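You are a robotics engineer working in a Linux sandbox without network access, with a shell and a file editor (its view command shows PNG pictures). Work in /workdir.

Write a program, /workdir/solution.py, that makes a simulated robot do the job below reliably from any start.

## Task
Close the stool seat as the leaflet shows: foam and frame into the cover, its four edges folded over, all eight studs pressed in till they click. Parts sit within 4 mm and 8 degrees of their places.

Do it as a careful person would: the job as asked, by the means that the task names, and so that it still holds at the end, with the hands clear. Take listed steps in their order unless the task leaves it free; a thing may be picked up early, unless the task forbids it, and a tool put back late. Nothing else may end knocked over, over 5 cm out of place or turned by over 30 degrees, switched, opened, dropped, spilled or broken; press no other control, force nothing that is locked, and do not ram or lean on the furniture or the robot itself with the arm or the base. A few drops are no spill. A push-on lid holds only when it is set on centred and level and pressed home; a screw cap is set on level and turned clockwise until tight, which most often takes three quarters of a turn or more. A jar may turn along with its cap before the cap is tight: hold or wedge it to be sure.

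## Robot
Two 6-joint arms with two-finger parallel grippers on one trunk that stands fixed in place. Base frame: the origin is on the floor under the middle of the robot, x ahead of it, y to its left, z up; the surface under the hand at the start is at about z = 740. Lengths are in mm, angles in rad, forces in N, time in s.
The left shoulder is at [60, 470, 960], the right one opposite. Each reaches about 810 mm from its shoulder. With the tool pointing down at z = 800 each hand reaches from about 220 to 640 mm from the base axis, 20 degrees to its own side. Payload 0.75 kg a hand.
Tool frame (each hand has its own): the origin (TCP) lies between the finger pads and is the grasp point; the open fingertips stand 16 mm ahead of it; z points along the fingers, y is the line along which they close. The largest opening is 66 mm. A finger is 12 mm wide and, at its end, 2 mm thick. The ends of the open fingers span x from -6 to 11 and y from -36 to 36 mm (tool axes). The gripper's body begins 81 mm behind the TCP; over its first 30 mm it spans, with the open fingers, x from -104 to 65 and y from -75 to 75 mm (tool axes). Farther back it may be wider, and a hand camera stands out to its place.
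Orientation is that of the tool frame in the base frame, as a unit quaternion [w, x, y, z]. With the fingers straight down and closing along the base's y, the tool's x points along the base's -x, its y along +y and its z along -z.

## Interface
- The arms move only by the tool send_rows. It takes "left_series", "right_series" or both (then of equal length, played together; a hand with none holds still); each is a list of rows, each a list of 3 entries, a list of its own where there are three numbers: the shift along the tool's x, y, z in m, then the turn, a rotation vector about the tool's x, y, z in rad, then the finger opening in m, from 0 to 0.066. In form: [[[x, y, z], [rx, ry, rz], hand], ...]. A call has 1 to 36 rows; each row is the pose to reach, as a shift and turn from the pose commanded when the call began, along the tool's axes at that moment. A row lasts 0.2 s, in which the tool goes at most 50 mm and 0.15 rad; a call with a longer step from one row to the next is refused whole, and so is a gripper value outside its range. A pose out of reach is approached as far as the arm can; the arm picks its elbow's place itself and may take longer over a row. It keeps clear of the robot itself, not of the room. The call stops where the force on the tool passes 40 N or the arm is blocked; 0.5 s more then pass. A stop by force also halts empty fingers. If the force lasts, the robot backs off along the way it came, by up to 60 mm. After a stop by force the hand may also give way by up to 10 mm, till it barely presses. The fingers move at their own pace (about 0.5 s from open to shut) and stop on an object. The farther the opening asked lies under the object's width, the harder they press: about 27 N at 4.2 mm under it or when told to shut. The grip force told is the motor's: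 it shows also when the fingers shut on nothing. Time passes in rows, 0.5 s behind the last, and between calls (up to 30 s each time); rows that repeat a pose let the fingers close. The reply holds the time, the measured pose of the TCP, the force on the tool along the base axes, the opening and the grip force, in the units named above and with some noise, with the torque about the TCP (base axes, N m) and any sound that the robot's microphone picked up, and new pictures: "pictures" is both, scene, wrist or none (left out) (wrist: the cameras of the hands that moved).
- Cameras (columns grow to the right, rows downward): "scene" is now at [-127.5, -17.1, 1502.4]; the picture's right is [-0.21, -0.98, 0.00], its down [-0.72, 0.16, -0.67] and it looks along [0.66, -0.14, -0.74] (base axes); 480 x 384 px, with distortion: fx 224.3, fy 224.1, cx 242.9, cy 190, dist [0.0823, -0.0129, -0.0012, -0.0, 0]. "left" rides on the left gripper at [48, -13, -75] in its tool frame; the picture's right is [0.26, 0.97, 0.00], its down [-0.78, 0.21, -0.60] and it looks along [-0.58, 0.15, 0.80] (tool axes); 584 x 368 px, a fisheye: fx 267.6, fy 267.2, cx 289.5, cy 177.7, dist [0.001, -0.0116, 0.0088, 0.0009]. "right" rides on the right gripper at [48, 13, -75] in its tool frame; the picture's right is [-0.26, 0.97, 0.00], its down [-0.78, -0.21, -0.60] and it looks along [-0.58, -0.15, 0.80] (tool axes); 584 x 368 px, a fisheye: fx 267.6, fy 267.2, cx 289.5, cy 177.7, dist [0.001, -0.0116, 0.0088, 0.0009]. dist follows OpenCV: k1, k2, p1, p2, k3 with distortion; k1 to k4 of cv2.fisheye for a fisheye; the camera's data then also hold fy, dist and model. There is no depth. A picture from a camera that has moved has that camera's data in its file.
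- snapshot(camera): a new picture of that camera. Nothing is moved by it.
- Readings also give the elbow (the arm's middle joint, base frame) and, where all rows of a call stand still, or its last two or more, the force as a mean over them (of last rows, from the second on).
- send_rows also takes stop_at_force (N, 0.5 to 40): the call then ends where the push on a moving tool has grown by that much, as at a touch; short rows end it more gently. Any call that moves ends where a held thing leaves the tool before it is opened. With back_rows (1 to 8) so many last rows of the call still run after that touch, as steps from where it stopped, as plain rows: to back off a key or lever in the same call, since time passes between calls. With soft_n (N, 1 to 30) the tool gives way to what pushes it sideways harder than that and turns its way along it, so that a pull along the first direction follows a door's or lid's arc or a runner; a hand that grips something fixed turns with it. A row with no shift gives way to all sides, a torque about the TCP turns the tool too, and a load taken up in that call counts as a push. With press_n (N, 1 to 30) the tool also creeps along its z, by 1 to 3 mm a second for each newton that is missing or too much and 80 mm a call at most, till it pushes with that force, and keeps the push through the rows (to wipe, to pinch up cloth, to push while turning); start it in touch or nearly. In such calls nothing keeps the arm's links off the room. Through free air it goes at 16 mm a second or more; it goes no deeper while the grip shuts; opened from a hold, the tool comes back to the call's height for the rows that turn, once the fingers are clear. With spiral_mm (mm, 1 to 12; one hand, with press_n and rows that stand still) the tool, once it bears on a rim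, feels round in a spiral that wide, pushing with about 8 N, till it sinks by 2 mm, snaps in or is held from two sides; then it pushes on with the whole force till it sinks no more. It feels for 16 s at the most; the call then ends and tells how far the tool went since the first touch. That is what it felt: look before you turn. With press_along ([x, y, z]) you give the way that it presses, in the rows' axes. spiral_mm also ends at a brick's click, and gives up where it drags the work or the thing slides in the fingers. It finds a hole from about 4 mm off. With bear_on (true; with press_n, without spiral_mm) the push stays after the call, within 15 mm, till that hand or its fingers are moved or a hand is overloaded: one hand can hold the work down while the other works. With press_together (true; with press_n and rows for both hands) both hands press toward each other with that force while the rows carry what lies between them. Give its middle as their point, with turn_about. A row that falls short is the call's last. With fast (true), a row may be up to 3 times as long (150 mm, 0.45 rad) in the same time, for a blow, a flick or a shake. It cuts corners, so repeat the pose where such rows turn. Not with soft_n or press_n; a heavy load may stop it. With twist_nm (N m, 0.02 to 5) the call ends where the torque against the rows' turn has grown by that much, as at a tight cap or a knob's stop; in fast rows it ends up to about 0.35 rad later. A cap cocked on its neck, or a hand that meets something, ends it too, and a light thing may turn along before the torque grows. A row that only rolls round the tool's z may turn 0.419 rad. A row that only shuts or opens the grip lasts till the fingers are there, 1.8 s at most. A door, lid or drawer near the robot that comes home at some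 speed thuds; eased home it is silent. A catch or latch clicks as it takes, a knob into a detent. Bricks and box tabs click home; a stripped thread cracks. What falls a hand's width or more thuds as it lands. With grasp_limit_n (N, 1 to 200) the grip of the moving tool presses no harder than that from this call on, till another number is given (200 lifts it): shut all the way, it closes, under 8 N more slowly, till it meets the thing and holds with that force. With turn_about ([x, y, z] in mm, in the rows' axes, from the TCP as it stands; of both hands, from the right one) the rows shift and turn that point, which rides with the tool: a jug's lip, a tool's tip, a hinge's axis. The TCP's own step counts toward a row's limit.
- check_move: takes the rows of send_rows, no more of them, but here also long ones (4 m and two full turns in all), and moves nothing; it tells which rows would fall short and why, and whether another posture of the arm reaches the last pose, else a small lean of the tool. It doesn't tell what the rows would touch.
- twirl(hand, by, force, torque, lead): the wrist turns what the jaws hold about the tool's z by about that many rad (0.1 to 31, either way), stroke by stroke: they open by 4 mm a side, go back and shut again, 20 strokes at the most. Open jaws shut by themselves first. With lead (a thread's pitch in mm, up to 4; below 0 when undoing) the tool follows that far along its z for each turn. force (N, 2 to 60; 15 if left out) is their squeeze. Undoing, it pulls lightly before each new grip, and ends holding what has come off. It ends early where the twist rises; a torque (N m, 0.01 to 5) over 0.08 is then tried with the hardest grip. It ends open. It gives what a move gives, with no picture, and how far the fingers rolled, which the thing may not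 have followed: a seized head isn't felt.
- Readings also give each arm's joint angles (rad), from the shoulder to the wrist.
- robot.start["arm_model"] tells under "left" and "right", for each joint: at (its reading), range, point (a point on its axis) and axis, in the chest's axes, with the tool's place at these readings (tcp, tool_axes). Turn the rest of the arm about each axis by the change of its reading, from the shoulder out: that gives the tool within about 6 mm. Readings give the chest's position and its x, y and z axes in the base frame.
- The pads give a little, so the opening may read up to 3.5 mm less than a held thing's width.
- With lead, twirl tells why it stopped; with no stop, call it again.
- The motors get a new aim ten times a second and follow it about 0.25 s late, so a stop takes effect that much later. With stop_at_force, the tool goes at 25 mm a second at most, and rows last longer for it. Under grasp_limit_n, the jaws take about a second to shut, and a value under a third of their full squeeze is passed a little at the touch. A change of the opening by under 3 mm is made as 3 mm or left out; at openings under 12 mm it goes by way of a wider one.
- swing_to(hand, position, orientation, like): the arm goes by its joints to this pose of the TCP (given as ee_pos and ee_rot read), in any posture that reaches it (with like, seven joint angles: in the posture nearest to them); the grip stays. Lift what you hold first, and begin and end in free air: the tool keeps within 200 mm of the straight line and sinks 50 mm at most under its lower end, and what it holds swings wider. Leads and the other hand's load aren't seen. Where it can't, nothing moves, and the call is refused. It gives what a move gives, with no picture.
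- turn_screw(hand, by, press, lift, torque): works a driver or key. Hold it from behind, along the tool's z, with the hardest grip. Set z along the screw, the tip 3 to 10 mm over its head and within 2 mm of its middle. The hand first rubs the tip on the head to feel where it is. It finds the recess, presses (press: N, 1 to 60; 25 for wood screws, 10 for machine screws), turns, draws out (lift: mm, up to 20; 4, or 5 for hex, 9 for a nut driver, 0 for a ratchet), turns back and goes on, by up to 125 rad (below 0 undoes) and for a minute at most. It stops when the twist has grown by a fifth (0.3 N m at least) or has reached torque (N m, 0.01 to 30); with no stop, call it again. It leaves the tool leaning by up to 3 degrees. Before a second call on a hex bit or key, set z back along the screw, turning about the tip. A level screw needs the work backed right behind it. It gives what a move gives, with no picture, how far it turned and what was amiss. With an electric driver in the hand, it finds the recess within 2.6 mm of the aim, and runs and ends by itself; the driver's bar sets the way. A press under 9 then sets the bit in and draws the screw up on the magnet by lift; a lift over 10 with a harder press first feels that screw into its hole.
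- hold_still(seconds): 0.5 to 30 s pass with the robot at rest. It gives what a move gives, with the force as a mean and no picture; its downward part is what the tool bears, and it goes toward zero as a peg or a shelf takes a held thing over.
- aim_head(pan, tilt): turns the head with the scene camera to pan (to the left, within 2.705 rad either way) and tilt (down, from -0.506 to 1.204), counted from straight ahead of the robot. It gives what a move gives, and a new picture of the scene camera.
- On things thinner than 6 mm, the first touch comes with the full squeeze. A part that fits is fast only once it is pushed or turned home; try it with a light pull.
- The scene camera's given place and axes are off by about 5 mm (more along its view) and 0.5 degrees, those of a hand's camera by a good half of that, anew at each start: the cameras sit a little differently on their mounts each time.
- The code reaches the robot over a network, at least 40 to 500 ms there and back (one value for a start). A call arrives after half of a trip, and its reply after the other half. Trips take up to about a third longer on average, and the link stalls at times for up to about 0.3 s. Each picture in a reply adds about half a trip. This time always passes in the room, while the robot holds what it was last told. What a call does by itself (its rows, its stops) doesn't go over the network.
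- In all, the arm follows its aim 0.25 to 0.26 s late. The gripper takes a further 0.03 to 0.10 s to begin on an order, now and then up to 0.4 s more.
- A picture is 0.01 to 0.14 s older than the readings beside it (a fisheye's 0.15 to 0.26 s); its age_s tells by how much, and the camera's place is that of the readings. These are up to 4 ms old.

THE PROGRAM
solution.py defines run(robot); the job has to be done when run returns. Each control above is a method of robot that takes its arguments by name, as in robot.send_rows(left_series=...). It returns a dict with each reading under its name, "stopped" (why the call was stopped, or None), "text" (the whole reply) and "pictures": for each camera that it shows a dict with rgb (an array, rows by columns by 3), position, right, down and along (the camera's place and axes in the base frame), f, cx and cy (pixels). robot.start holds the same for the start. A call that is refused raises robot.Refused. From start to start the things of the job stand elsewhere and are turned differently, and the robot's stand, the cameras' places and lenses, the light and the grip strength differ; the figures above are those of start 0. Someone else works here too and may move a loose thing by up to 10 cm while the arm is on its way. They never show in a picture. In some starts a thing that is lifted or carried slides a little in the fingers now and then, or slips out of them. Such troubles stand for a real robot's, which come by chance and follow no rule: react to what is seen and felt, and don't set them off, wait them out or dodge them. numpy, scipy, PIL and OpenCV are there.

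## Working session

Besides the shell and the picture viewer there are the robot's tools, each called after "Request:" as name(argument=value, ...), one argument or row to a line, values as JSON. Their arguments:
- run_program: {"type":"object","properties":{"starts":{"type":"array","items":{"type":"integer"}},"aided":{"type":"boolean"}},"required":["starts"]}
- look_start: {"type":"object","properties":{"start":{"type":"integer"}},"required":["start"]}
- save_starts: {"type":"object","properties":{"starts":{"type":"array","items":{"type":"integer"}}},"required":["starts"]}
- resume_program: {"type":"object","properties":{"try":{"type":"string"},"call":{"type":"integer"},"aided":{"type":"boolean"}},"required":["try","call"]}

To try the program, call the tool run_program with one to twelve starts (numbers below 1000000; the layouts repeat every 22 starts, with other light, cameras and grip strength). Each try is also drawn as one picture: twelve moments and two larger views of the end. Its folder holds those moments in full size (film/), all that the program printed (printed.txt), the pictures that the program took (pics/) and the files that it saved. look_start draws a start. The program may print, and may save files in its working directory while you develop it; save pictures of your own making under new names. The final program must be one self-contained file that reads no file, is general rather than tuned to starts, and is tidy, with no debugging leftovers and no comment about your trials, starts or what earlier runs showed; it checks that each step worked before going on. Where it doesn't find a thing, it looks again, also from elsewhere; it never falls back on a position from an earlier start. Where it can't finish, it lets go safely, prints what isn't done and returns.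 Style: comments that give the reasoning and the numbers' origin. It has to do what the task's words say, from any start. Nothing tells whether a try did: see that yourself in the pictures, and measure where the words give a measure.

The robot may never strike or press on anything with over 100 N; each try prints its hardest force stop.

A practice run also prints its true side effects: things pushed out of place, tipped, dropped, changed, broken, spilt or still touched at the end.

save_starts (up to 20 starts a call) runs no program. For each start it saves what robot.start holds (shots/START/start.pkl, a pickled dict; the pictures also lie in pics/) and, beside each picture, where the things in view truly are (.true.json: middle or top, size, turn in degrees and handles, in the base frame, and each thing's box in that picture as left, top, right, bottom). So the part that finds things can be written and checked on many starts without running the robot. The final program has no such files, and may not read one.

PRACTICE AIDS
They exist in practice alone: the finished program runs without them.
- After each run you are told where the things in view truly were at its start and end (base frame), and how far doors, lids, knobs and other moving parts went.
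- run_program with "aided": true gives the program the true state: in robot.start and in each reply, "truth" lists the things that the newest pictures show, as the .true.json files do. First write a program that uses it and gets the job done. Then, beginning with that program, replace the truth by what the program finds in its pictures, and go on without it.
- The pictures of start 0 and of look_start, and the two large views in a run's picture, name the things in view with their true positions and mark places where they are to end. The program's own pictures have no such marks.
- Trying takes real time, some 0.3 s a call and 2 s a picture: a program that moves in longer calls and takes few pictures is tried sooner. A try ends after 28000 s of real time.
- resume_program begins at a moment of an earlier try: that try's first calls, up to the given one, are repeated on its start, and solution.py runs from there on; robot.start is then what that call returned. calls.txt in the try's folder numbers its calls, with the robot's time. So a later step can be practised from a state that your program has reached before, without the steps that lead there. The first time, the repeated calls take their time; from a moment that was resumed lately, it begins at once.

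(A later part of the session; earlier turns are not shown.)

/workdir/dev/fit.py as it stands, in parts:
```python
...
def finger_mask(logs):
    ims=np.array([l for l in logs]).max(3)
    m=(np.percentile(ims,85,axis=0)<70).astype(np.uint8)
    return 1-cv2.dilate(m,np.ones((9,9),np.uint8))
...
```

View /workdir/view/a.png

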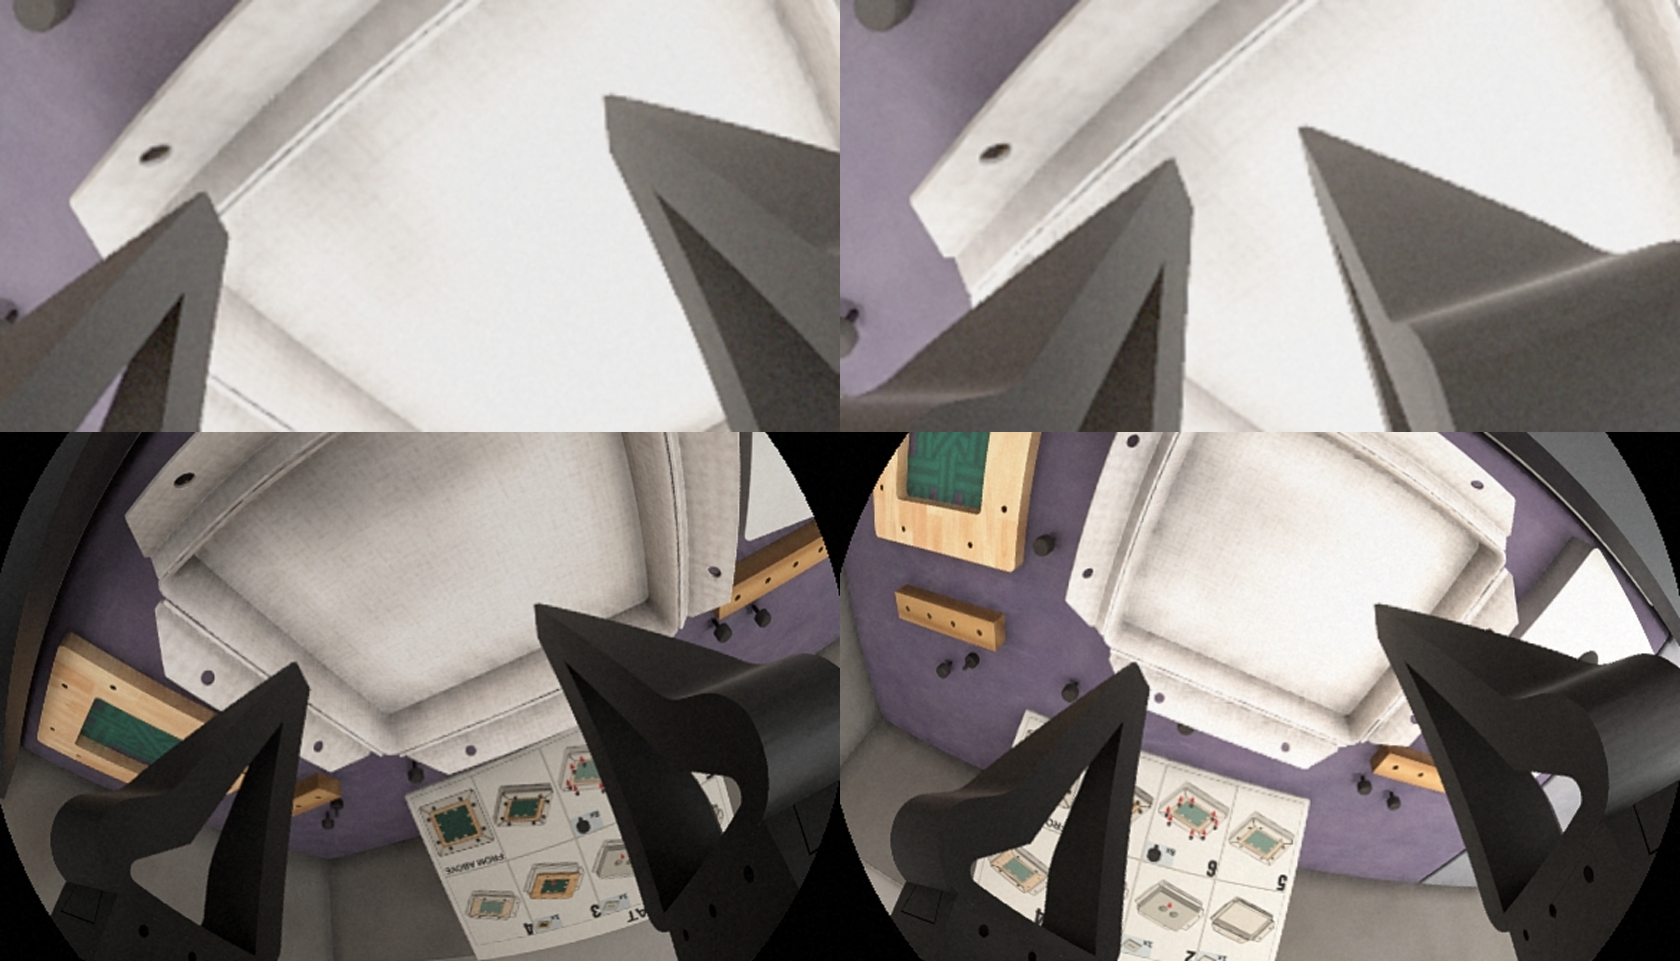

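```bash
mkdir -p /workdir/src; cd /workdir; cat > src/10_geometry.py <<'E'
import itertools

import cv2
import numpy as np
from scipy.ndimage import gaussian_filter1d
from scipy.optimize import least_squares
from scipy.spatial.transform import Rotation

DEG = np.pi / 180
TABLE = 740.0
UP = np.array([0.0, 0.0, 1.0])


class Trouble(Exception):
    """A step did not work; the message says what is wrong."""


# ---------------------------------------------------------------- geometry

def rot_y(a):
    c, s = np.cos(a), np.sin(a)
    return np.array([[c, 0, s], [0, 1, 0], [-s, 0, c]])


def rot_z(a):
    c, s = np.cos(a), np.sin(a)
    return np.array([[c, -s, 0], [s, c, 0], [0, 0, 1]])


def rot(vector):
    return cv2.Rodrigues(np.asarray(vector, float))[0]


def rot_vector(R):
    return Rotation.from_matrix(R).as_rotvec()


def unit(v):
    return v / (np.linalg.norm(v, axis=-1, keepdims=True) + 1e-12)


def wrap(a, period=2 * np.pi):
    return (a + period / 2) % period - period / 2


def heading(a):
    return np.array([np.cos(a), np.sin(a), 0.0])


def tool_axes(azimuth, lean=0.0):
    """Tool closing level and across the azimuth, its tips leant that way.

    With a positive lean the hand camera is on the low side of the hand."""
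    return rot_z(azimuth) @ rot_y(np.pi - lean)


def placed(points, pose, z=TABLE):
    """Points of a level thing at pose (x, y, yaw), in the base frame."""
    return np.asarray(points, float) @ rot_z(pose[2]).T + [pose[0], pose[1], z]


# The arm, as robot.start["arm_model"] and the readings give it: base yaw,
# shoulder, elbow and a roll-pitch-roll wrist. The left arm's yaw and rolls
# count the other way round.
SIDE = {"right": 1, "left": -1}
UPPER_ARM, UPPER_BEND = np.hypot(300, 59.55), np.arctan2(59.55, 300)
FOREARM, HAND = 300.0, 199.7


def shoulder(hand):
    return np.array([60.0, -470.0 * SIDE[hand], 960.0])


def links(hand, q):
    """Elbow, wrist, TCP, tool axes and the six joint axes."""
    s = SIDE[hand]
    base = rot_z(s * q[0])
    elbow = shoulder(hand) + base @ rot_y(q[1] + UPPER_BEND)[:, 2] * UPPER_ARM
    forearm = base @ rot_y(q[1] + q[2])
    wrist = elbow + forearm[:, 2] * FOREARM
    rolled = forearm @ rot_z(s * q[3])
    R = rolled @ rot_y(q[4]) @ rot_z(s * q[5])
    axes = np.array([s * UP, base[:, 1], base[:, 1], s * forearm[:, 2],
                     rolled[:, 1], s * R[:, 2]])
    return elbow, wrist, wrist + R[:, 2] * HAND, R, axes


def forward(hand, q):
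    return links(hand, q)[2:4]


def jacobian(hand, q):
    """Shift of the TCP (mm) and turn (rad) for each joint, 6 x 6."""
    elbow, wrist, p, _, axes = links(hand, q)
    pivots = np.array([shoulder(hand)] * 2 + [elbow] + [wrist] * 3)
    return np.vstack([np.cross(axes, p - pivots).T, axes.T])


def inverse(hand, p, R):
    """Joint angles with the elbow up and the wrist bent down, or None."""
    s = SIDE[hand]
    w = np.asarray(p, float) - R[:, 2] * HAND - shoulder(hand)
    d = np.linalg.norm(w)
    if not 100 < d < UPPER_ARM + FOREARM - 0.5:
        return None
    yaw, slope = np.arctan2(w[1], w[0]), np.arccos(w[2] / d)
    upper = slope - np.arccos((UPPER_ARM**2 + d * d - FOREARM**2) / (2 * UPPER_ARM * d))
    fore = slope + np.arccos((FOREARM**2 + d * d - UPPER_ARM**2) / (2 * FOREARM * d))
    M = (rot_z(yaw) @ rot_y(fore)).T @ R
    return np.array([s * yaw, upper - UPPER_BEND, fore - upper + UPPER_BEND,
                     s * np.arctan2(M[1, 2], M[0, 2]), np.arccos(np.clip(M[2, 2], -1, 1)),
                     s * np.arctan2(M[2, 1], -M[2, 0])])


def read_joints(reply, hand):
    """The joint readings (0.09 degree steps), refined by the finer TCP reading."""
    q = np.delete(np.array(reply[hand + "_joint angles"], float), 2)
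    J = jacobian(hand, q)[:3]
    miss = np.array(reply[hand + "_ee_pos"]) - forward(hand, q)[0]
    return q + J.T @ np.linalg.solve(J @ J.T + 1e4 * np.eye(3), miss)


def sample(image, uv, how=cv2.INTER_LINEAR):
    """The image at pixel positions uv (..., 2); 0 outside it."""
    flat = np.asarray(uv, np.float32).reshape(-1, uv.shape[-2] if uv.ndim > 1 else 1, 2)
    return cv2.remap(image, flat, None, how).reshape(uv.shape[:-1] + image.shape[2:])


class Picture:
    """A picture with its lens and its camera's place p and axes R."""

    def __init__(self, name, data):
        self.name = name
        self.rgb = np.asarray(data["rgb"], np.float32)
        self.fisheye = data["model"] == "fisheye"
        self.f = np.array([data["f"], data["fy"]])
        self.c = np.array([data["cx"], data["cy"]])
        self.k = np.array(data["dist"], float)
        self.p = np.array(data["position"], float)
        u, _, v = np.linalg.svd(np.array([data["right"], data["down"], data["along"]]).T)
        self.R = u @ v
        self.told = self.p, self.R
        self.q = None
        self.free = np.ones(self.rgb.shape[:2], np.uint8)   # 0 where the robot hides the room

    def pixels(self, X):
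        """Pixels of points given in the camera's axes."""
        k = self.k
        if self.fisheye:
            r = np.hypot(X[..., 0], X[..., 1]) + 1e-9
            t = np.minimum(np.arctan2(r, X[..., 2]), 1.5)
            scale = t * np.polyval([k[3], k[2], k[1], k[0], 1], t * t) / r
            return X[..., :2] * scale[..., None] * self.f + self.c
        xy = X[..., :2] / np.maximum(X[..., 2:], 1.0)
        x, y = xy[..., 0], xy[..., 1]
        r2 = np.minimum(x * x + y * y, 4.0)
        m = 1 + r2 * (k[0] + r2 * (k[1] + r2 * k[4]))
        return np.stack([x * m + 2 * k[2] * x * y + k[3] * (r2 + 2 * x * x),
                         y * m + k[2] * (r2 + 2 * y * y) + 2 * k[3] * x * y], -1) * self.f + self.c

    def project(self, X):
        return self.pixels((np.asarray(X, float) - self.p) @ self.R)

    def rays(self, uv):
        """Unit directions in the base frame; the lens model is undone by iteration."""
        uv = np.asarray(uv, float)
        m = (uv - self.c) / self.f
        for _ in range(12):
            t = np.linalg.norm(m, axis=-1, keepdims=True) + 1e-12
            d = (np.concatenate([m * np.sin(t) / t, np.cos(t)], -1) if self.fisheye
                 else np.concatenate([m, np.ones_like(t)], -1))
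            m = m + (uv - self.pixels(d)) / self.f * (1.0 if self.fisheye else 0.8)
        return unit(d) @ self.R.T

    def on_plane(self, uv, z):
        d = self.rays(uv)
        return self.p + d * ((z - self.p[2]) / np.minimum(d[..., 2:], -1e-3))

    def shows(self, X):
        return sample(self.free, self.project(X), cv2.INTER_NEAREST) > 0


E
cat > src/20_edges.py <<'E'
# ---------------------------------------------------------------- fitting outlines to pictures

class Outline:
    """Points on the edges of a thing: place, tangent, the way to the darker
    side and the normal of the face that has to be seen for the edge to count."""

    def __init__(self, points, tangents, darker, normals):
        self.parts = [np.array(np.broadcast_to(a, np.shape(points)), float)
                      for a in (points, tangents, darker, normals)]
        self.points, self.tangents, self.darker, self.normals = self.parts

    def __add__(self, other):
        return Outline(*(np.vstack(pair) for pair in zip(self.parts, other.parts)))

    def moved(self, R, shift=(0, 0, 0)):
        return Outline(self.points @ R.T + shift, *(a @ R.T for a in self.parts[1:]))

    def only(self, keep):
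        return Outline(*(a[keep] for a in self.parts))


def line(a, b, darker, normal=UP, step=6.0, inset=3.0):
    a, b = np.array(a, float), np.array(b, float)
    length = np.linalg.norm(b - a)
    s = np.linspace(inset, length - inset, max(2, int(length / step)))
    return Outline(a + s[:, None] * unit(b - a), unit(b - a), darker, normal)


def rectangle(half, z, dark_outside, inset):
    sign = 1 if dark_outside else -1
    sides = [line([half[k % 2], -half[1 - k % 2], z], [half[k % 2], half[1 - k % 2], z],
                  [sign, 0, 0], inset=inset).moved(rot_z(k * np.pi / 2)) for k in range(4)]
    return sum(sides[1:], sides[0])


def hole(centre, radius, count):
    a = np.arange(count) * 2 * np.pi / count
    out = np.stack([np.cos(a), np.sin(a), 0 * a], 1)
    return Outline(out * radius + centre, np.cross(UP, out), -out, UP)


def find_edges(pic, grey, outline, reach, free):
    """Looks across each point of an outline (camera axes) for the step to darker.

    Gives which points are in view, which have a step, its pixel and the way across."""
    X = outline.points
    uv = pic.pixels(X)
    along = unit(pic.pixels(X + 0.5 * outline.tangents) - uv)
    across = np.stack([-along[:, 1], along[:, 0]], 1)
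    across *= np.sign(((pic.pixels(X + 0.5 * outline.darker) - uv) * across).sum(1))[:, None]
    s = np.arange(-reach - 2, reach + 2.01, 0.5)
    grid = uv[:, None] + s[:, None] * across[:, None]
    profile = sum(sample(grey, grid + k * along[:, None]) for k in (-1, 0, 1)) / 3
    open_view = sample(free, grid, cv2.INTER_NEAREST) > 0
    fall = -2 * gaussian_filter1d(profile, 1.6, axis=1, order=1) * open_view
    fall[:, :3] = fall[:, -3:] = 0
    n = np.arange(len(X))
    i = (fall * np.exp(-0.5 * (s / reach) ** 2)).argmax(1)
    for _ in range(3):                      # from the weighted peak to the true one
        i = np.clip(i, 1, len(s) - 2)
        i = i + (fall[n, i + 1] > fall[n, i]) - 1 * (fall[n, i - 1] > fall[n, i])
    i = np.clip(i, 1, len(s) - 2)
    a, b, c = fall[n, i - 1], fall[n, i], fall[n, i + 1]
    offset = s[i] + 0.25 * (a - c) / np.minimum(a - 2 * b + c, -1e-6)
    seen = open_view[:, len(s) // 2] & ((unit(X) * outline.normals).sum(1) < -0.12)
    # The grain gives slopes of 1 to 2 grey levels a pixel; real edges give over 10.
    found = seen & (b > 5) & (a > 0) & (c > 0) & (np.abs(offset) <= reach)
    return seen, found, uv + across * offset[:, None], across


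class Fit:
    """Fits outline_at(x), given in the camera's axes, to the picture's edges.

    The numbers x are scaled so that about 1 is to be expected of each. One more
    number takes up the glare, by which bright faces look up to 0.5 px too large."""

    def __init__(self, pic, outline_at, count, reaches, grey=None, free=None):
        grey = pic.rgb[..., 0] if grey is None else grey
        free = pic.free if free is None else free
        x = np.zeros(count + 1)
        for reach in reaches:
            seen, found, uv, across = find_edges(pic, grey, outline_at(x[:-1]), reach, free)

            def misses(x):
                miss = ((pic.pixels(outline_at(x[:-1]).points) - uv) * across).sum(1)
                return (miss + 0.3 * x[-1])[found]

            scatter = max(0.25, reach / 6)
            for _ in range(3):
                r = misses(x)
                J = np.array([misses(x + 1e-3 * e) - r for e in np.eye(count + 1)]).T / 1e-3
                w = 1 / (scatter**2 + r * r)                # Cauchy weights
                x = x - np.linalg.solve(J.T * w @ J + np.eye(count + 1), J.T @ (w * r) + x)
        r = misses(x)
        self.x, self.outline = x[:-1], outline_at(x[:-1])
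        self.seen, self.good = seen, found.copy()
        self.good[found] = np.abs(r) < 0.8
        self.uv, self.across = uv, across
        self.count = int(self.good.sum())
        self.share = self.count / max(seen.sum(), 1)


def search(pic, outline, centre, span, yaws, z=TABLE, cell=4.0, best=4):
    """The likeliest poses of a level outline within span (x, y) of centre.

    The picture is laid out as top views, one for each height in the outline, and
    the fall in brightness across the outline is summed for every place and yaw."""
    margin = np.abs(outline.points[:, :2]).max() * 1.42 + 2 * cell
    pad = int(margin / cell)
    nx, ny = (2 * int(s / cell) + 1 for s in span)
    xs = centre[0] + cell * (np.arange(nx + 2 * pad) - pad - nx // 2)
    ys = centre[1] + cell * (np.arange(ny + 2 * pad) - pad - ny // 2)
    X, Y = np.meshgrid(xs, ys, indexing="ij")
    grey = cv2.GaussianBlur(pic.rgb[..., 0], (0, 0), 1.5 if pic.fisheye else 0.5)
    levels = np.round(outline.points[:, 2] / 5) * 5
    falls = {}
    for level in np.unique(levels):
        uv = pic.project(np.stack([X, Y, 0 * X + z + level], -1))
        free = cv2.erode(sample(pic.free, uv, cv2.INTER_NEAREST), np.ones((3, 3), np.uint8))
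        fall = -np.array(np.gradient(sample(grey, uv)))
        fall *= free / (np.hypot(*fall) + 12)       # all clear edges count alike
        falls[level] = [cv2.GaussianBlur(f, (0, 0), 0.9) for f in fall]
    scores = np.zeros((len(yaws), nx, ny), np.float32)
    for score, yaw in zip(scores, yaws):
        turned = outline.moved(rot_z(yaw))
        cells = np.round(turned.points[:, :2] / cell).astype(int) + pad
        ways = unit(turned.darker[:, :2]).astype(np.float32)
        for (i, j), way, level in zip(cells[::2], ways[::2], levels[::2]):
            for k in (0, 1):
                score += way[k] * falls[level][k][i:i + nx, j:j + ny]
    poses = []
    for _ in range(best):
        k, i, j = np.unravel_index(scores.argmax(), scores.shape)
        poses.append(np.array([xs[i + pad], ys[j + pad], yaws[k]]))
        scores[np.abs(wrap(yaws - yaws[k], np.pi)) < 7 * DEG,
               max(i - 3, 0):i + 4, max(j - 3, 0):j + 4] = -1e9
    return poses


E
cat > src/30_map.py <<'E'
# ---------------------------------------------------------------- self-calibration

# The readings are off by a steady angle in each joint (most in the wrist), by a
# little sag under the hand's weight, and by the camera's seat on the hand. These
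# are the sizes to expect: 6 offsets, 4 sags (rad per m of lever), 3 + 3 for the seat.
ARM_SPREAD = np.r_[np.array([2, 1, 1, 3, 2, 3]) * DEG, np.array([0.5, 0.5, 4, 2]) * DEG,
                   [4.0] * 3, [0.4 * DEG] * 3]
SCENE_SPREAD = np.r_[[6.0] * 3, [0.5 * DEG] * 3]
THING_SPREAD = np.array([40.0, 40.0, 0.3])
SLACK = np.r_[[0.4] * 3, [0.1 * DEG] * 3]       # what this model leaves unexplained


def joint_error(hand, q, values):
    error = values[:6].copy()
    error[1:5] -= values[6:10] * jacobian(hand, q)[2, 1:5] / 1000
    return error


class Map:
    """Estimates the arms' errors, the cameras' seats and the things' poses together.

    Each sighting ties a camera to a thing; all are solved by least squares."""

    def __init__(self, start):
        self.values, self.priors, self.seats, self.sightings = {}, {}, {}, []
        self.add("scene", np.zeros(6), SCENE_SPREAD)
        for hand in SIDE:
            self.add(hand, np.zeros(16), ARM_SPREAD)
            p, R = forward(hand, read_joints(start, hand))
            pic = Picture(hand, start["pictures"][hand])
            self.seats[hand] = R.T @ (pic.p - p), R.T @ pic.R

    def add(self, key, values, spread):
        self.values[key] = np.array(values, float)
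        self.priors[key] = [np.array(values, float), np.array(spread, float)]

    def true_joints(self, hand, q):
        return q + joint_error(hand, q, self.values[hand])

    def read_joints(self, hand, q):
        return q - joint_error(hand, q - self.values[hand][:6], self.values[hand])

    def seat(self, hand, values=None):
        values = self.values[hand] if values is None else values
        p, R = self.seats[hand]
        return p + values[10:13], rot(values[13:16]) @ R

    def camera(self, name, told, q, values):
        if name == "scene":
            return told[0] + values[:3], rot(values[3:]) @ told[1]
        p, R = forward(name, q + joint_error(name, q, values))
        seat_p, seat_R = self.seat(name, values)
        return p + R @ seat_p, R @ seat_R

    def correct(self, pic):
        pic.p, pic.R = self.camera(pic.name, pic.told, pic.q, self.values[pic.name])
        return pic

    def note(self, pic, key, z, fit, R, shift):
        """Keeps a fit, which saw the thing's axes R and origin shift in the camera's."""
        X, across = fit.outline.points[fit.good], fit.across[fit.good]
        uv = pic.pixels(X)
        slope = np.array([((pic.pixels(X + 0.01 * e) - uv) * across).sum(1) / 0.01
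                          for e in np.eye(3)]).T
        J = np.c_[slope, np.cross(X, slope), np.ones(len(X))]
        miss = ((uv - fit.uv[fit.good]) * across).sum(1)
        # Neighbouring edge points err together, so each counts as 0.5 px only.
        cover = np.linalg.inv(J.T @ J / 0.25 + np.diag(np.r_[[50.0] * 3, [0.3] * 3, 0.3] ** -2))
        best = -(cover @ J.T @ miss / 0.25)[:6]
        weight = np.linalg.inv(np.linalg.cholesky(cover[:6, :6] + np.diag(SLACK**2)))
        name, told, q = pic.name, pic.told, pic.q

        def misses(values):
            p, axes = self.camera(name, told, q, values[:-3])
            turn = axes.T @ rot_z(values[-1]) @ R.T
            origin = axes.T @ (np.r_[values[-3:-1], z] - p)
            return weight @ (np.r_[origin - turn @ shift, rot_vector(turn)] - best)

        self.sightings.append({"keys": (name, key), "misses": misses, "at": None})
        self.solve()

    def solve(self):
        keys = list(self.values)
        ends = np.cumsum([len(self.values[k]) for k in keys])
        where = {k: np.arange(e - len(self.values[k]), e) for k, e in zip(keys, ends)}
        prior, spread = (np.concatenate([self.priors[k][i] for k in keys]) for i in (0, 1))
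        x = np.concatenate([self.values[k] for k in keys])
        for _ in range(6):
            H, g = np.diag(spread ** -2.0), (x - prior) / spread**2
            for s in self.sightings:
                i = np.concatenate([where[k] for k in s["keys"]])
                if s["at"] is None or np.abs((x[i] - s["at"]) / spread[i]).max() > 0.15:
                    s["at"], s["r"] = x[i], s["misses"](x[i])
                    steps = spread[i] * 1e-4
                    s["J"] = np.array([s["misses"](x[i] + e) - s["r"]
                                       for e in np.diag(steps)]).T / steps
                    s.setdefault("trust", 1.0)
                else:                                   # a sighting far off counts less
                    r = s["r"] + s["J"] @ (x[i] - s["at"])
                    s["trust"] = 1 / (1 + r @ r / 40)
                H[np.ix_(i, i)] += s["trust"] * s["J"].T @ s["J"]
                g[i] += s["trust"] * s["J"].T @ (s["r"] + s["J"] @ (x[i] - s["at"]))
            x = x - np.linalg.solve(H, g)
        for k in keys:
            self.values[k] = x[where[k]]


E
cat > dev/lib.py <<'E'
# dev helper: loads the program's parts into one namespace
import glob,pickle,json,sys
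for _f in sorted(glob.glob('/workdir/src/*.py')): exec(compile(open(_f).read(),_f,'exec'))
np.set_printoptions(precision=2,suppress=True,linewidth=170)
def save(n,im): cv2.imwrite(n,np.ascontiguousarray(np.clip(im,0,255).astype(np.uint8)[...,::-1]))
def zoom(im,k): return cv2.resize(np.clip(im,0,255).astype(np.uint8),None,fx=k,fy=k,interpolation=cv2.INTER_CUBIC)
def tile(ims,cols):
    h=max(i.shape[0] for i in ims);w=max(i.shape[1] for i in ims)
    W=np.zeros((h*((len(ims)+cols-1)//cols),w*min(cols,len(ims)),3),np.uint8)
    for k,i in enumerate(ims): W[h*(k//cols):h*(k//cols)+i.shape[0],w*(k%cols):w*(k%cols)+i.shape[1]]=np.clip(i,0,255)
    return W
def dots(im,uv,k,col,r=1):
    for u in np.reshape(uv,(-1,2)):
        if np.abs(u).max()<5000: cv2.circle(im,tuple(int(round(v)) for v in ((u+.5)*k-.5)*16),r*16,col,-1,cv2.LINE_AA,4)
E
cat > dev/t11.py <<'E'
import sys; sys.path.insert(0,'/workdir/dev')
from lib import *
import time
from fit import finger_mask
FR=rectangle((136,121),20,True,10)+rectangle((81,71),20,False,8)
FO=rectangle((135,120),40,True,14)+hole([37,0,40],23,24)+hole([-37,0,40],23,24)
def sight(M,pic,ol,key,span=48):
    pose=M.values[key]; best=None
    for c in search(pic,ol,pose,(span,span),pose[2]+np.arange(-9,9.1,3)*DEG,best=3):
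        R0=pic.R.T@rot_z(c[2]); t0=pic.R.T@(np.r_[c[:2],TABLE]-pic.p)
        def at(x): return ol.moved(rot(x[3:]*3*DEG)@R0,t0+x[:3]*10)
        f=Fit(pic,at,6,(12,8,5,3,2,2))
        if best is None or f.count>best[0].count: best=f,rot(f.x[3:]*3*DEG)@R0,t0+f.x[:3]*10
        if f.share>.85: break
    M.note(pic,key,TABLE,*best); return best[0]
out={}
for s,fp,op in ((3,(344,-415,-2),(360,262,-4)),(7,(332,-383,2),(339,360,172))):
  log=pickle.load(open(f'runs/006_start{s}/log.pkl','rb')); M=Map(pickle.load(open(f'shots/{s}/start.pkl','rb')))
  for name,h,pose,ol in (('webbed stool frame','right',fp,FR),('cored foam cushion','left',op,FO)):
    M.add(name,np.array(pose)*[1,1,DEG],[.3,.3,.3*DEG])
    L=[r for r in log if r['tag']==name]; valid=finger_mask([r['pictures'][h]['rgb'] for r in L]); t=time.time(); sh=[]
    for r in L:
        pic=Picture(h,r['pictures'][h]); pic.q=read_joints(r,h); pic.free=valid; M.correct(pic)
        f=sight(M,pic,ol,name); sh.append(f.share)
    v=M.values[h]; print(s,h,np.array(sh),time.time()-t); print(v[:10]/DEG,v[10:13],v[13:]/DEG,M.seat(h)[0],M.values[name]/[1,1,DEG])
    print(np.array([np.linalg.norm(x['misses'](np.r_[M.values[x['keys'][0]],M.values[x['keys'][1]]])) for x in M.sightings if x['keys'][0]==h]))
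  out[s]=M.values,M.seats
pickle.dump(out,open('dev/maps.pkl','wb'))
E
python3 dev/t11.py
```

```text
3 right [0.92 0.96 0.95 0.94 0.92 0.99 0.95 0.97 0.96 0.95 0.97 0.91 0.94 0.94 0.95 0.93 0.92 0.92 0.92 0.97 0.97 0.96] 2.18293833732605
[ 1.08 -0.16  0.03 -2.3  -0.16  3.73  0.45 -0.63  0.31  0.65] [-4.14 -1.    3.29] [ 0.57 -0.26  0.07] [ 43.38  11.15 -70.95] [ 344.82 -414.89   -1.8 ]
[1.11 3.15 2.63 1.7  0.95 3.59 1.72 1.93 3.64 3.71 1.02 1.49 2.33 2.02 2.57 1.11 1.83 2.24 4.38 1.33 2.9  1.78]
3 left [0.99 0.99 1.   0.99 1.   0.99 1.   0.99 1.   1.   1.   0.99 1.   0.99 1.   0.99] 1.7105255126953125
[ 1.6  -0.51  0.38 -2.79 -1.1  -0.76  0.5  -0.41  5.58  0.7 ] [ 0.36  0.32 -2.69] [-0.29  0.16  0.01] [ 48.91 -12.49 -77.9 ] [360.5  261.8   -4.74]
[1.74 1.86 1.18 1.59 1.16 2.44 1.47 2.26 1.4  1.13 1.28 1.52 1.75 1.87 1.81 3.45]
7 right [1.   0.9  0.99 0.97 1.   0.94 1.   1.   0.99 1.   1.   0.99 1.   1.   1.   0.99 0.9  1.   0.99 1.   0.99 1.  ] 2.044886827468872
[ 0.07  0.16  0.01 -0.32  0.05  1.45 -0.51 -0.01 -2.07  0.1 ] [3.42 2.19 2.55] [-0.09  0.18  0.01] [ 52.72  14.1  -71.53] [ 331.74 -383.06    1.87]
[0.57 1.75 1.77 1.18 0.61 1.28 1.83 1.5  1.8  1.74 1.14 1.94 1.69 1.11 1.06 0.77 1.57 2.82 1.27 1.31 1.15 2.13]
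7 left [1.   0.98 0.98 1.   0.98 1.   0.99 1.   0.99 0.99 0.99 1.   1.   1.   0.99 1.  ] 1.8240852355957031
[-2.04  1.06 -0.95  3.27  2.03  0.44 -1.51  0.62 -5.31 -1.22] [ 1.31 -2.15  2.47] [ 0.19 -0.23  0.01] [ 49.55 -14.61 -73.17] [337.68 360.29 173.07]
[1.26 2.88 1.4  2.48 4.04 1.69 3.12 1.8  2.07 3.24 2.59 1.9  1.05 1.78 2.75 1.9 ]
```

```bash
cd /workdir && ls -la . src dev runs && cat src/10_geometry.py
```

```text
.:
total 40
drwxr-xr-x  9 agent agent 4096 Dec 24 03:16 .
drwxr-xr-x 22 root  root  4096 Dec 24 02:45 ..
drwxr-xr-x  3 agent agent 4096 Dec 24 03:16 dev
drwxr-xr-x  2 agent agent 4096 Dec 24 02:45 pics
drwxr-xr-x 10 agent agent 4096 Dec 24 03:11 runs
drwxr-xr-x 22 agent agent 4096 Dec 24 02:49 shots
-rw-r--r--  1 agent agent 1578 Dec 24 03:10 solution.py
drwxr-xr-x  2 agent agent 4096 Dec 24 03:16 src
drwxr-xr-x  3 agent agent 4096 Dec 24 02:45 start0
drwxr-xr-x  2 agent agent 4096 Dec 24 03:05 view

dev:
total 136
drwxr-xr-x 3 agent agent  4096 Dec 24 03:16 .
drwxr-xr-x 9 agent agent  4096 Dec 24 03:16 ..
drwxr-xr-x 2 agent agent  4096 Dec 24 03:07 __pycache__
-rw-r--r-- 1 agent agent 50394 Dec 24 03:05 cal.pkl
-rw-r--r-- 1 agent agent  4291 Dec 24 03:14 core.py
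-rw-r--r-- 1 agent agent  2510 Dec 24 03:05 fit.py
-rw-r--r-- 1 agent agent   932 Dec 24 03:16 lib.py
-rw-r--r-- 1 agent agent  1873 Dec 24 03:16 maps.pkl
-rw-r--r-- 1 agent agent   649 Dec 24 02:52 sheet.py
-rw-r--r-- 1 agent agent   564 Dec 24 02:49 summ.py
-rw-r--r-- 1 agent agent   769 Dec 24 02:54 t1.py
-rw-r--r-- 1 agent agent   645 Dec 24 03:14 t10.py
-rw-r--r-- 1 agent agent  1737 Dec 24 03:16 t11.py
-rw-r--r-- 1 agent agent  1024 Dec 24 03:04 t2.py
-rw-r--r-- 1 agent agent  1275 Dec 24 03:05 t3.py
-rw-r--r-- 1 agent agent  1160 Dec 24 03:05 t4.py
-rw-r--r-- 1 agent agent  1062 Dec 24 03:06 t5.py
-rw-r--r-- 1 agent agent   557 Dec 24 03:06 t6.py
-rw-r--r-- 1 agent agent   419 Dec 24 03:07 t7.py
-rw-r--r-- 1 agent agent   601 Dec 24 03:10 t8.py
-rw-r--r-- 1 agent agent  1983 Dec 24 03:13 t9.py

runs:
total 40
drwxr-xr-x 10 agent agent 4096 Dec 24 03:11 .
drwxr-xr-x  9 agent agent 4096 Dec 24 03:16 ..
drwxr-xr-x  3 agent agent 4096 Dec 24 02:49 002_start1
drwxr-xr-x  4 agent agent 4096 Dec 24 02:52 003_start3
drwxr-xr-x  4 agent agent 4096 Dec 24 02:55 004_start3
drwxr-xr-x  4 agent agent 4096 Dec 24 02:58 005_start3
drwxr-xr-x  4 agent agent 4096 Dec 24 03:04 006_start3
drwxr-xr-x  4 agent agent 4096 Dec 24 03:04 006_start7
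drwxr-xr-x  4 agent agent 4096 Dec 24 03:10 007_start14
drwxr-xr-x  4 agent agent 4096 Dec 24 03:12 008_start14

src:
total 32
drwxr-xr-x 2 agent agent 4096 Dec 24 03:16 .
drwxr-xr-x 9 agent agent 4096 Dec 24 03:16 ..
-rw-r--r-- 1 agent agent 6458 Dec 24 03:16 10_geometry.py
-rw-r--r-- 1 agent agent 6678 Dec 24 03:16 20_edges.py
-rw-r--r-- 1 agent agent 5048 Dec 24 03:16 30_map.py
import itertools

import cv2
import numpy as np
from scipy.ndimage import gaussian_filter1d
from scipy.optimize import least_squares
from scipy.spatial.transform import Rotation

DEG = np.pi / 180
TABLE = 740.0
UP = np.array([0.0, 0.0, 1.0])


class Trouble(Exception):
    """A step did not work; the message says what is wrong."""


# ---------------------------------------------------------------- geometry

def rot_y(a):
    c, s = np.cos(a), np.sin(a)
    return np.array([[c, 0, s], [0, 1, 0], [-s, 0, c]])


def rot_z(a):
    c, s = np.cos(a), np.sin(a)
    return np.array([[c, -s, 0], [s, c, 0], [0, 0, 1]])


def rot(vector):
    return cv2.Rodrigues(np.asarray(vector, float))[0]


def rot_vector(R):
    return Rotation.from_matrix(R).as_rotvec()


def unit(v):
    return v / (np.linalg.norm(v, axis=-1, keepdims=True) + 1e-12)


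def wrap(a, period=2 * np.pi):
    return (a + period / 2) % period - period / 2


def heading(a):
    return np.array([np.cos(a), np.sin(a), 0.0])


def tool_axes(azimuth, lean=0.0):
    """Tool closing level and across the azimuth, its tips leant that way.

    With a positive lean the hand camera is on the low side of the hand."""
    return rot_z(azimuth) @ rot_y(np.pi - lean)


def placed(points, pose, z=TABLE):
    """Points of a level thing at pose (x, y, yaw), in the base frame."""
    return np.asarray(points, float) @ rot_z(pose[2]).T + [pose[0], pose[1], z]


# The arm, as robot.start["arm_model"] and the readings give it: base yaw,
# shoulder, elbow and a roll-pitch-roll wrist. The left arm's yaw and rolls
# count the other way round.
SIDE = {"right": 1, "left": -1}
UPPER_ARM, UPPER_BEND = np.hypot(300, 59.55), np.arctan2(59.55, 300)
FOREARM, HAND = 300.0, 199.7


def shoulder(hand):
    return np.array([60.0, -470.0 * SIDE[hand], 960.0])


def links(hand, q):
    """Elbow, wrist, TCP, tool axes and the six joint axes."""
    s = SIDE[hand]
    base = rot_z(s * q[0])
    elbow = shoulder(hand) + base @ rot_y(q[1] + UPPER_BEND)[:, 2] * UPPER_ARM
    forearm = base @ rot_y(q[1] + q[2])
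    wrist = elbow + forearm[:, 2] * FOREARM
    rolled = forearm @ rot_z(s * q[3])
    R = rolled @ rot_y(q[4]) @ rot_z(s * q[5])
    axes = np.array([s * UP, base[:, 1], base[:, 1], s * forearm[:, 2],
                     rolled[:, 1], s * R[:, 2]])
    return elbow, wrist, wrist + R[:, 2] * HAND, R, axes


def forward(hand, q):
    return links(hand, q)[2:4]


def jacobian(hand, q):
    """Shift of the TCP (mm) and turn (rad) for each joint, 6 x 6."""
    elbow, wrist, p, _, axes = links(hand, q)
    pivots = np.array([shoulder(hand)] * 2 + [elbow] + [wrist] * 3)
    return np.vstack([np.cross(axes, p - pivots).T, axes.T])


def inverse(hand, p, R):
    """Joint angles with the elbow up and the wrist bent down, or None."""
    s = SIDE[hand]
    w = np.asarray(p, float) - R[:, 2] * HAND - shoulder(hand)
    d = np.linalg.norm(w)
    if not 100 < d < UPPER_ARM + FOREARM - 0.5:
        return None
    yaw, slope = np.arctan2(w[1], w[0]), np.arccos(w[2] / d)
    upper = slope - np.arccos((UPPER_ARM**2 + d * d - FOREARM**2) / (2 * UPPER_ARM * d))
    fore = slope + np.arccos((FOREARM**2 + d * d - UPPER_ARM**2) / (2 * FOREARM * d))
    M = (rot_z(yaw) @ rot_y(fore)).T @ R
    return np.array([s * yaw, upper - UPPER_BEND, fore - upper + UPPER_BEND,
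                     s * np.arctan2(M[1, 2], M[0, 2]), np.arccos(np.clip(M[2, 2], -1, 1)),
                     s * np.arctan2(M[2, 1], -M[2, 0])])


def read_joints(reply, hand):
    """The joint readings (0.09 degree steps), refined by the finer TCP reading."""
    q = np.delete(np.array(reply[hand + "_joint angles"], float), 2)
    J = jacobian(hand, q)[:3]
    miss = np.array(reply[hand + "_ee_pos"]) - forward(hand, q)[0]
    return q + J.T @ np.linalg.solve(J @ J.T + 1e4 * np.eye(3), miss)


def sample(image, uv, how=cv2.INTER_LINEAR):
    """The image at pixel positions uv (..., 2); 0 outside it."""
    flat = np.asarray(uv, np.float32).reshape(-1, uv.shape[-2] if uv.ndim > 1 else 1, 2)
    return cv2.remap(image, flat, None, how).reshape(uv.shape[:-1] + image.shape[2:])


class Picture:
    """A picture with its lens and its camera's place p and axes R."""

    def __init__(self, name, data):
        self.name = name
        self.rgb = np.asarray(data["rgb"], np.float32)
        self.fisheye = data["model"] == "fisheye"
        self.f = np.array([data["f"], data["fy"]])
        self.c = np.array([data["cx"], data["cy"]])
        self.k = np.array(data["dist"], float)
        self.p = np.array(data["position"], float)
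        u, _, v = np.linalg.svd(np.array([data["right"], data["down"], data["along"]]).T)
        self.R = u @ v
        self.told = self.p, self.R
        self.q = None
        self.free = np.ones(self.rgb.shape[:2], np.uint8)   # 0 where the robot hides the room

    def pixels(self, X):
        """Pixels of points given in the camera's axes."""
        k = self.k
        if self.fisheye:
            r = np.hypot(X[..., 0], X[..., 1]) + 1e-9
            t = np.minimum(np.arctan2(r, X[..., 2]), 1.5)
            scale = t * np.polyval([k[3], k[2], k[1], k[0], 1], t * t) / r
            return X[..., :2] * scale[..., None] * self.f + self.c
        xy = X[..., :2] / np.maximum(X[..., 2:], 1.0)
        x, y = xy[..., 0], xy[..., 1]
        r2 = np.minimum(x * x + y * y, 4.0)
        m = 1 + r2 * (k[0] + r2 * (k[1] + r2 * k[4]))
        return np.stack([x * m + 2 * k[2] * x * y + k[3] * (r2 + 2 * x * x),
                         y * m + k[2] * (r2 + 2 * y * y) + 2 * k[3] * x * y], -1) * self.f + self.c

    def project(self, X):
        return self.pixels((np.asarray(X, float) - self.p) @ self.R)

    def rays(self, uv):
        """Unit directions in the base frame; the lens model is undone by iteration."""
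        uv = np.asarray(uv, float)
        m = (uv - self.c) / self.f
        for _ in range(12):
            t = np.linalg.norm(m, axis=-1, keepdims=True) + 1e-12
            d = (np.concatenate([m * np.sin(t) / t, np.cos(t)], -1) if self.fisheye
                 else np.concatenate([m, np.ones_like(t)], -1))
            m = m + (uv - self.pixels(d)) / self.f * (1.0 if self.fisheye else 0.8)
        return unit(d) @ self.R.T

    def on_plane(self, uv, z):
        d = self.rays(uv)
        return self.p + d * ((z - self.p[2]) / np.minimum(d[..., 2:], -1e-3))

    def shows(self, X):
        return sample(self.free, self.project(X), cv2.INTER_NEAREST) > 0
```

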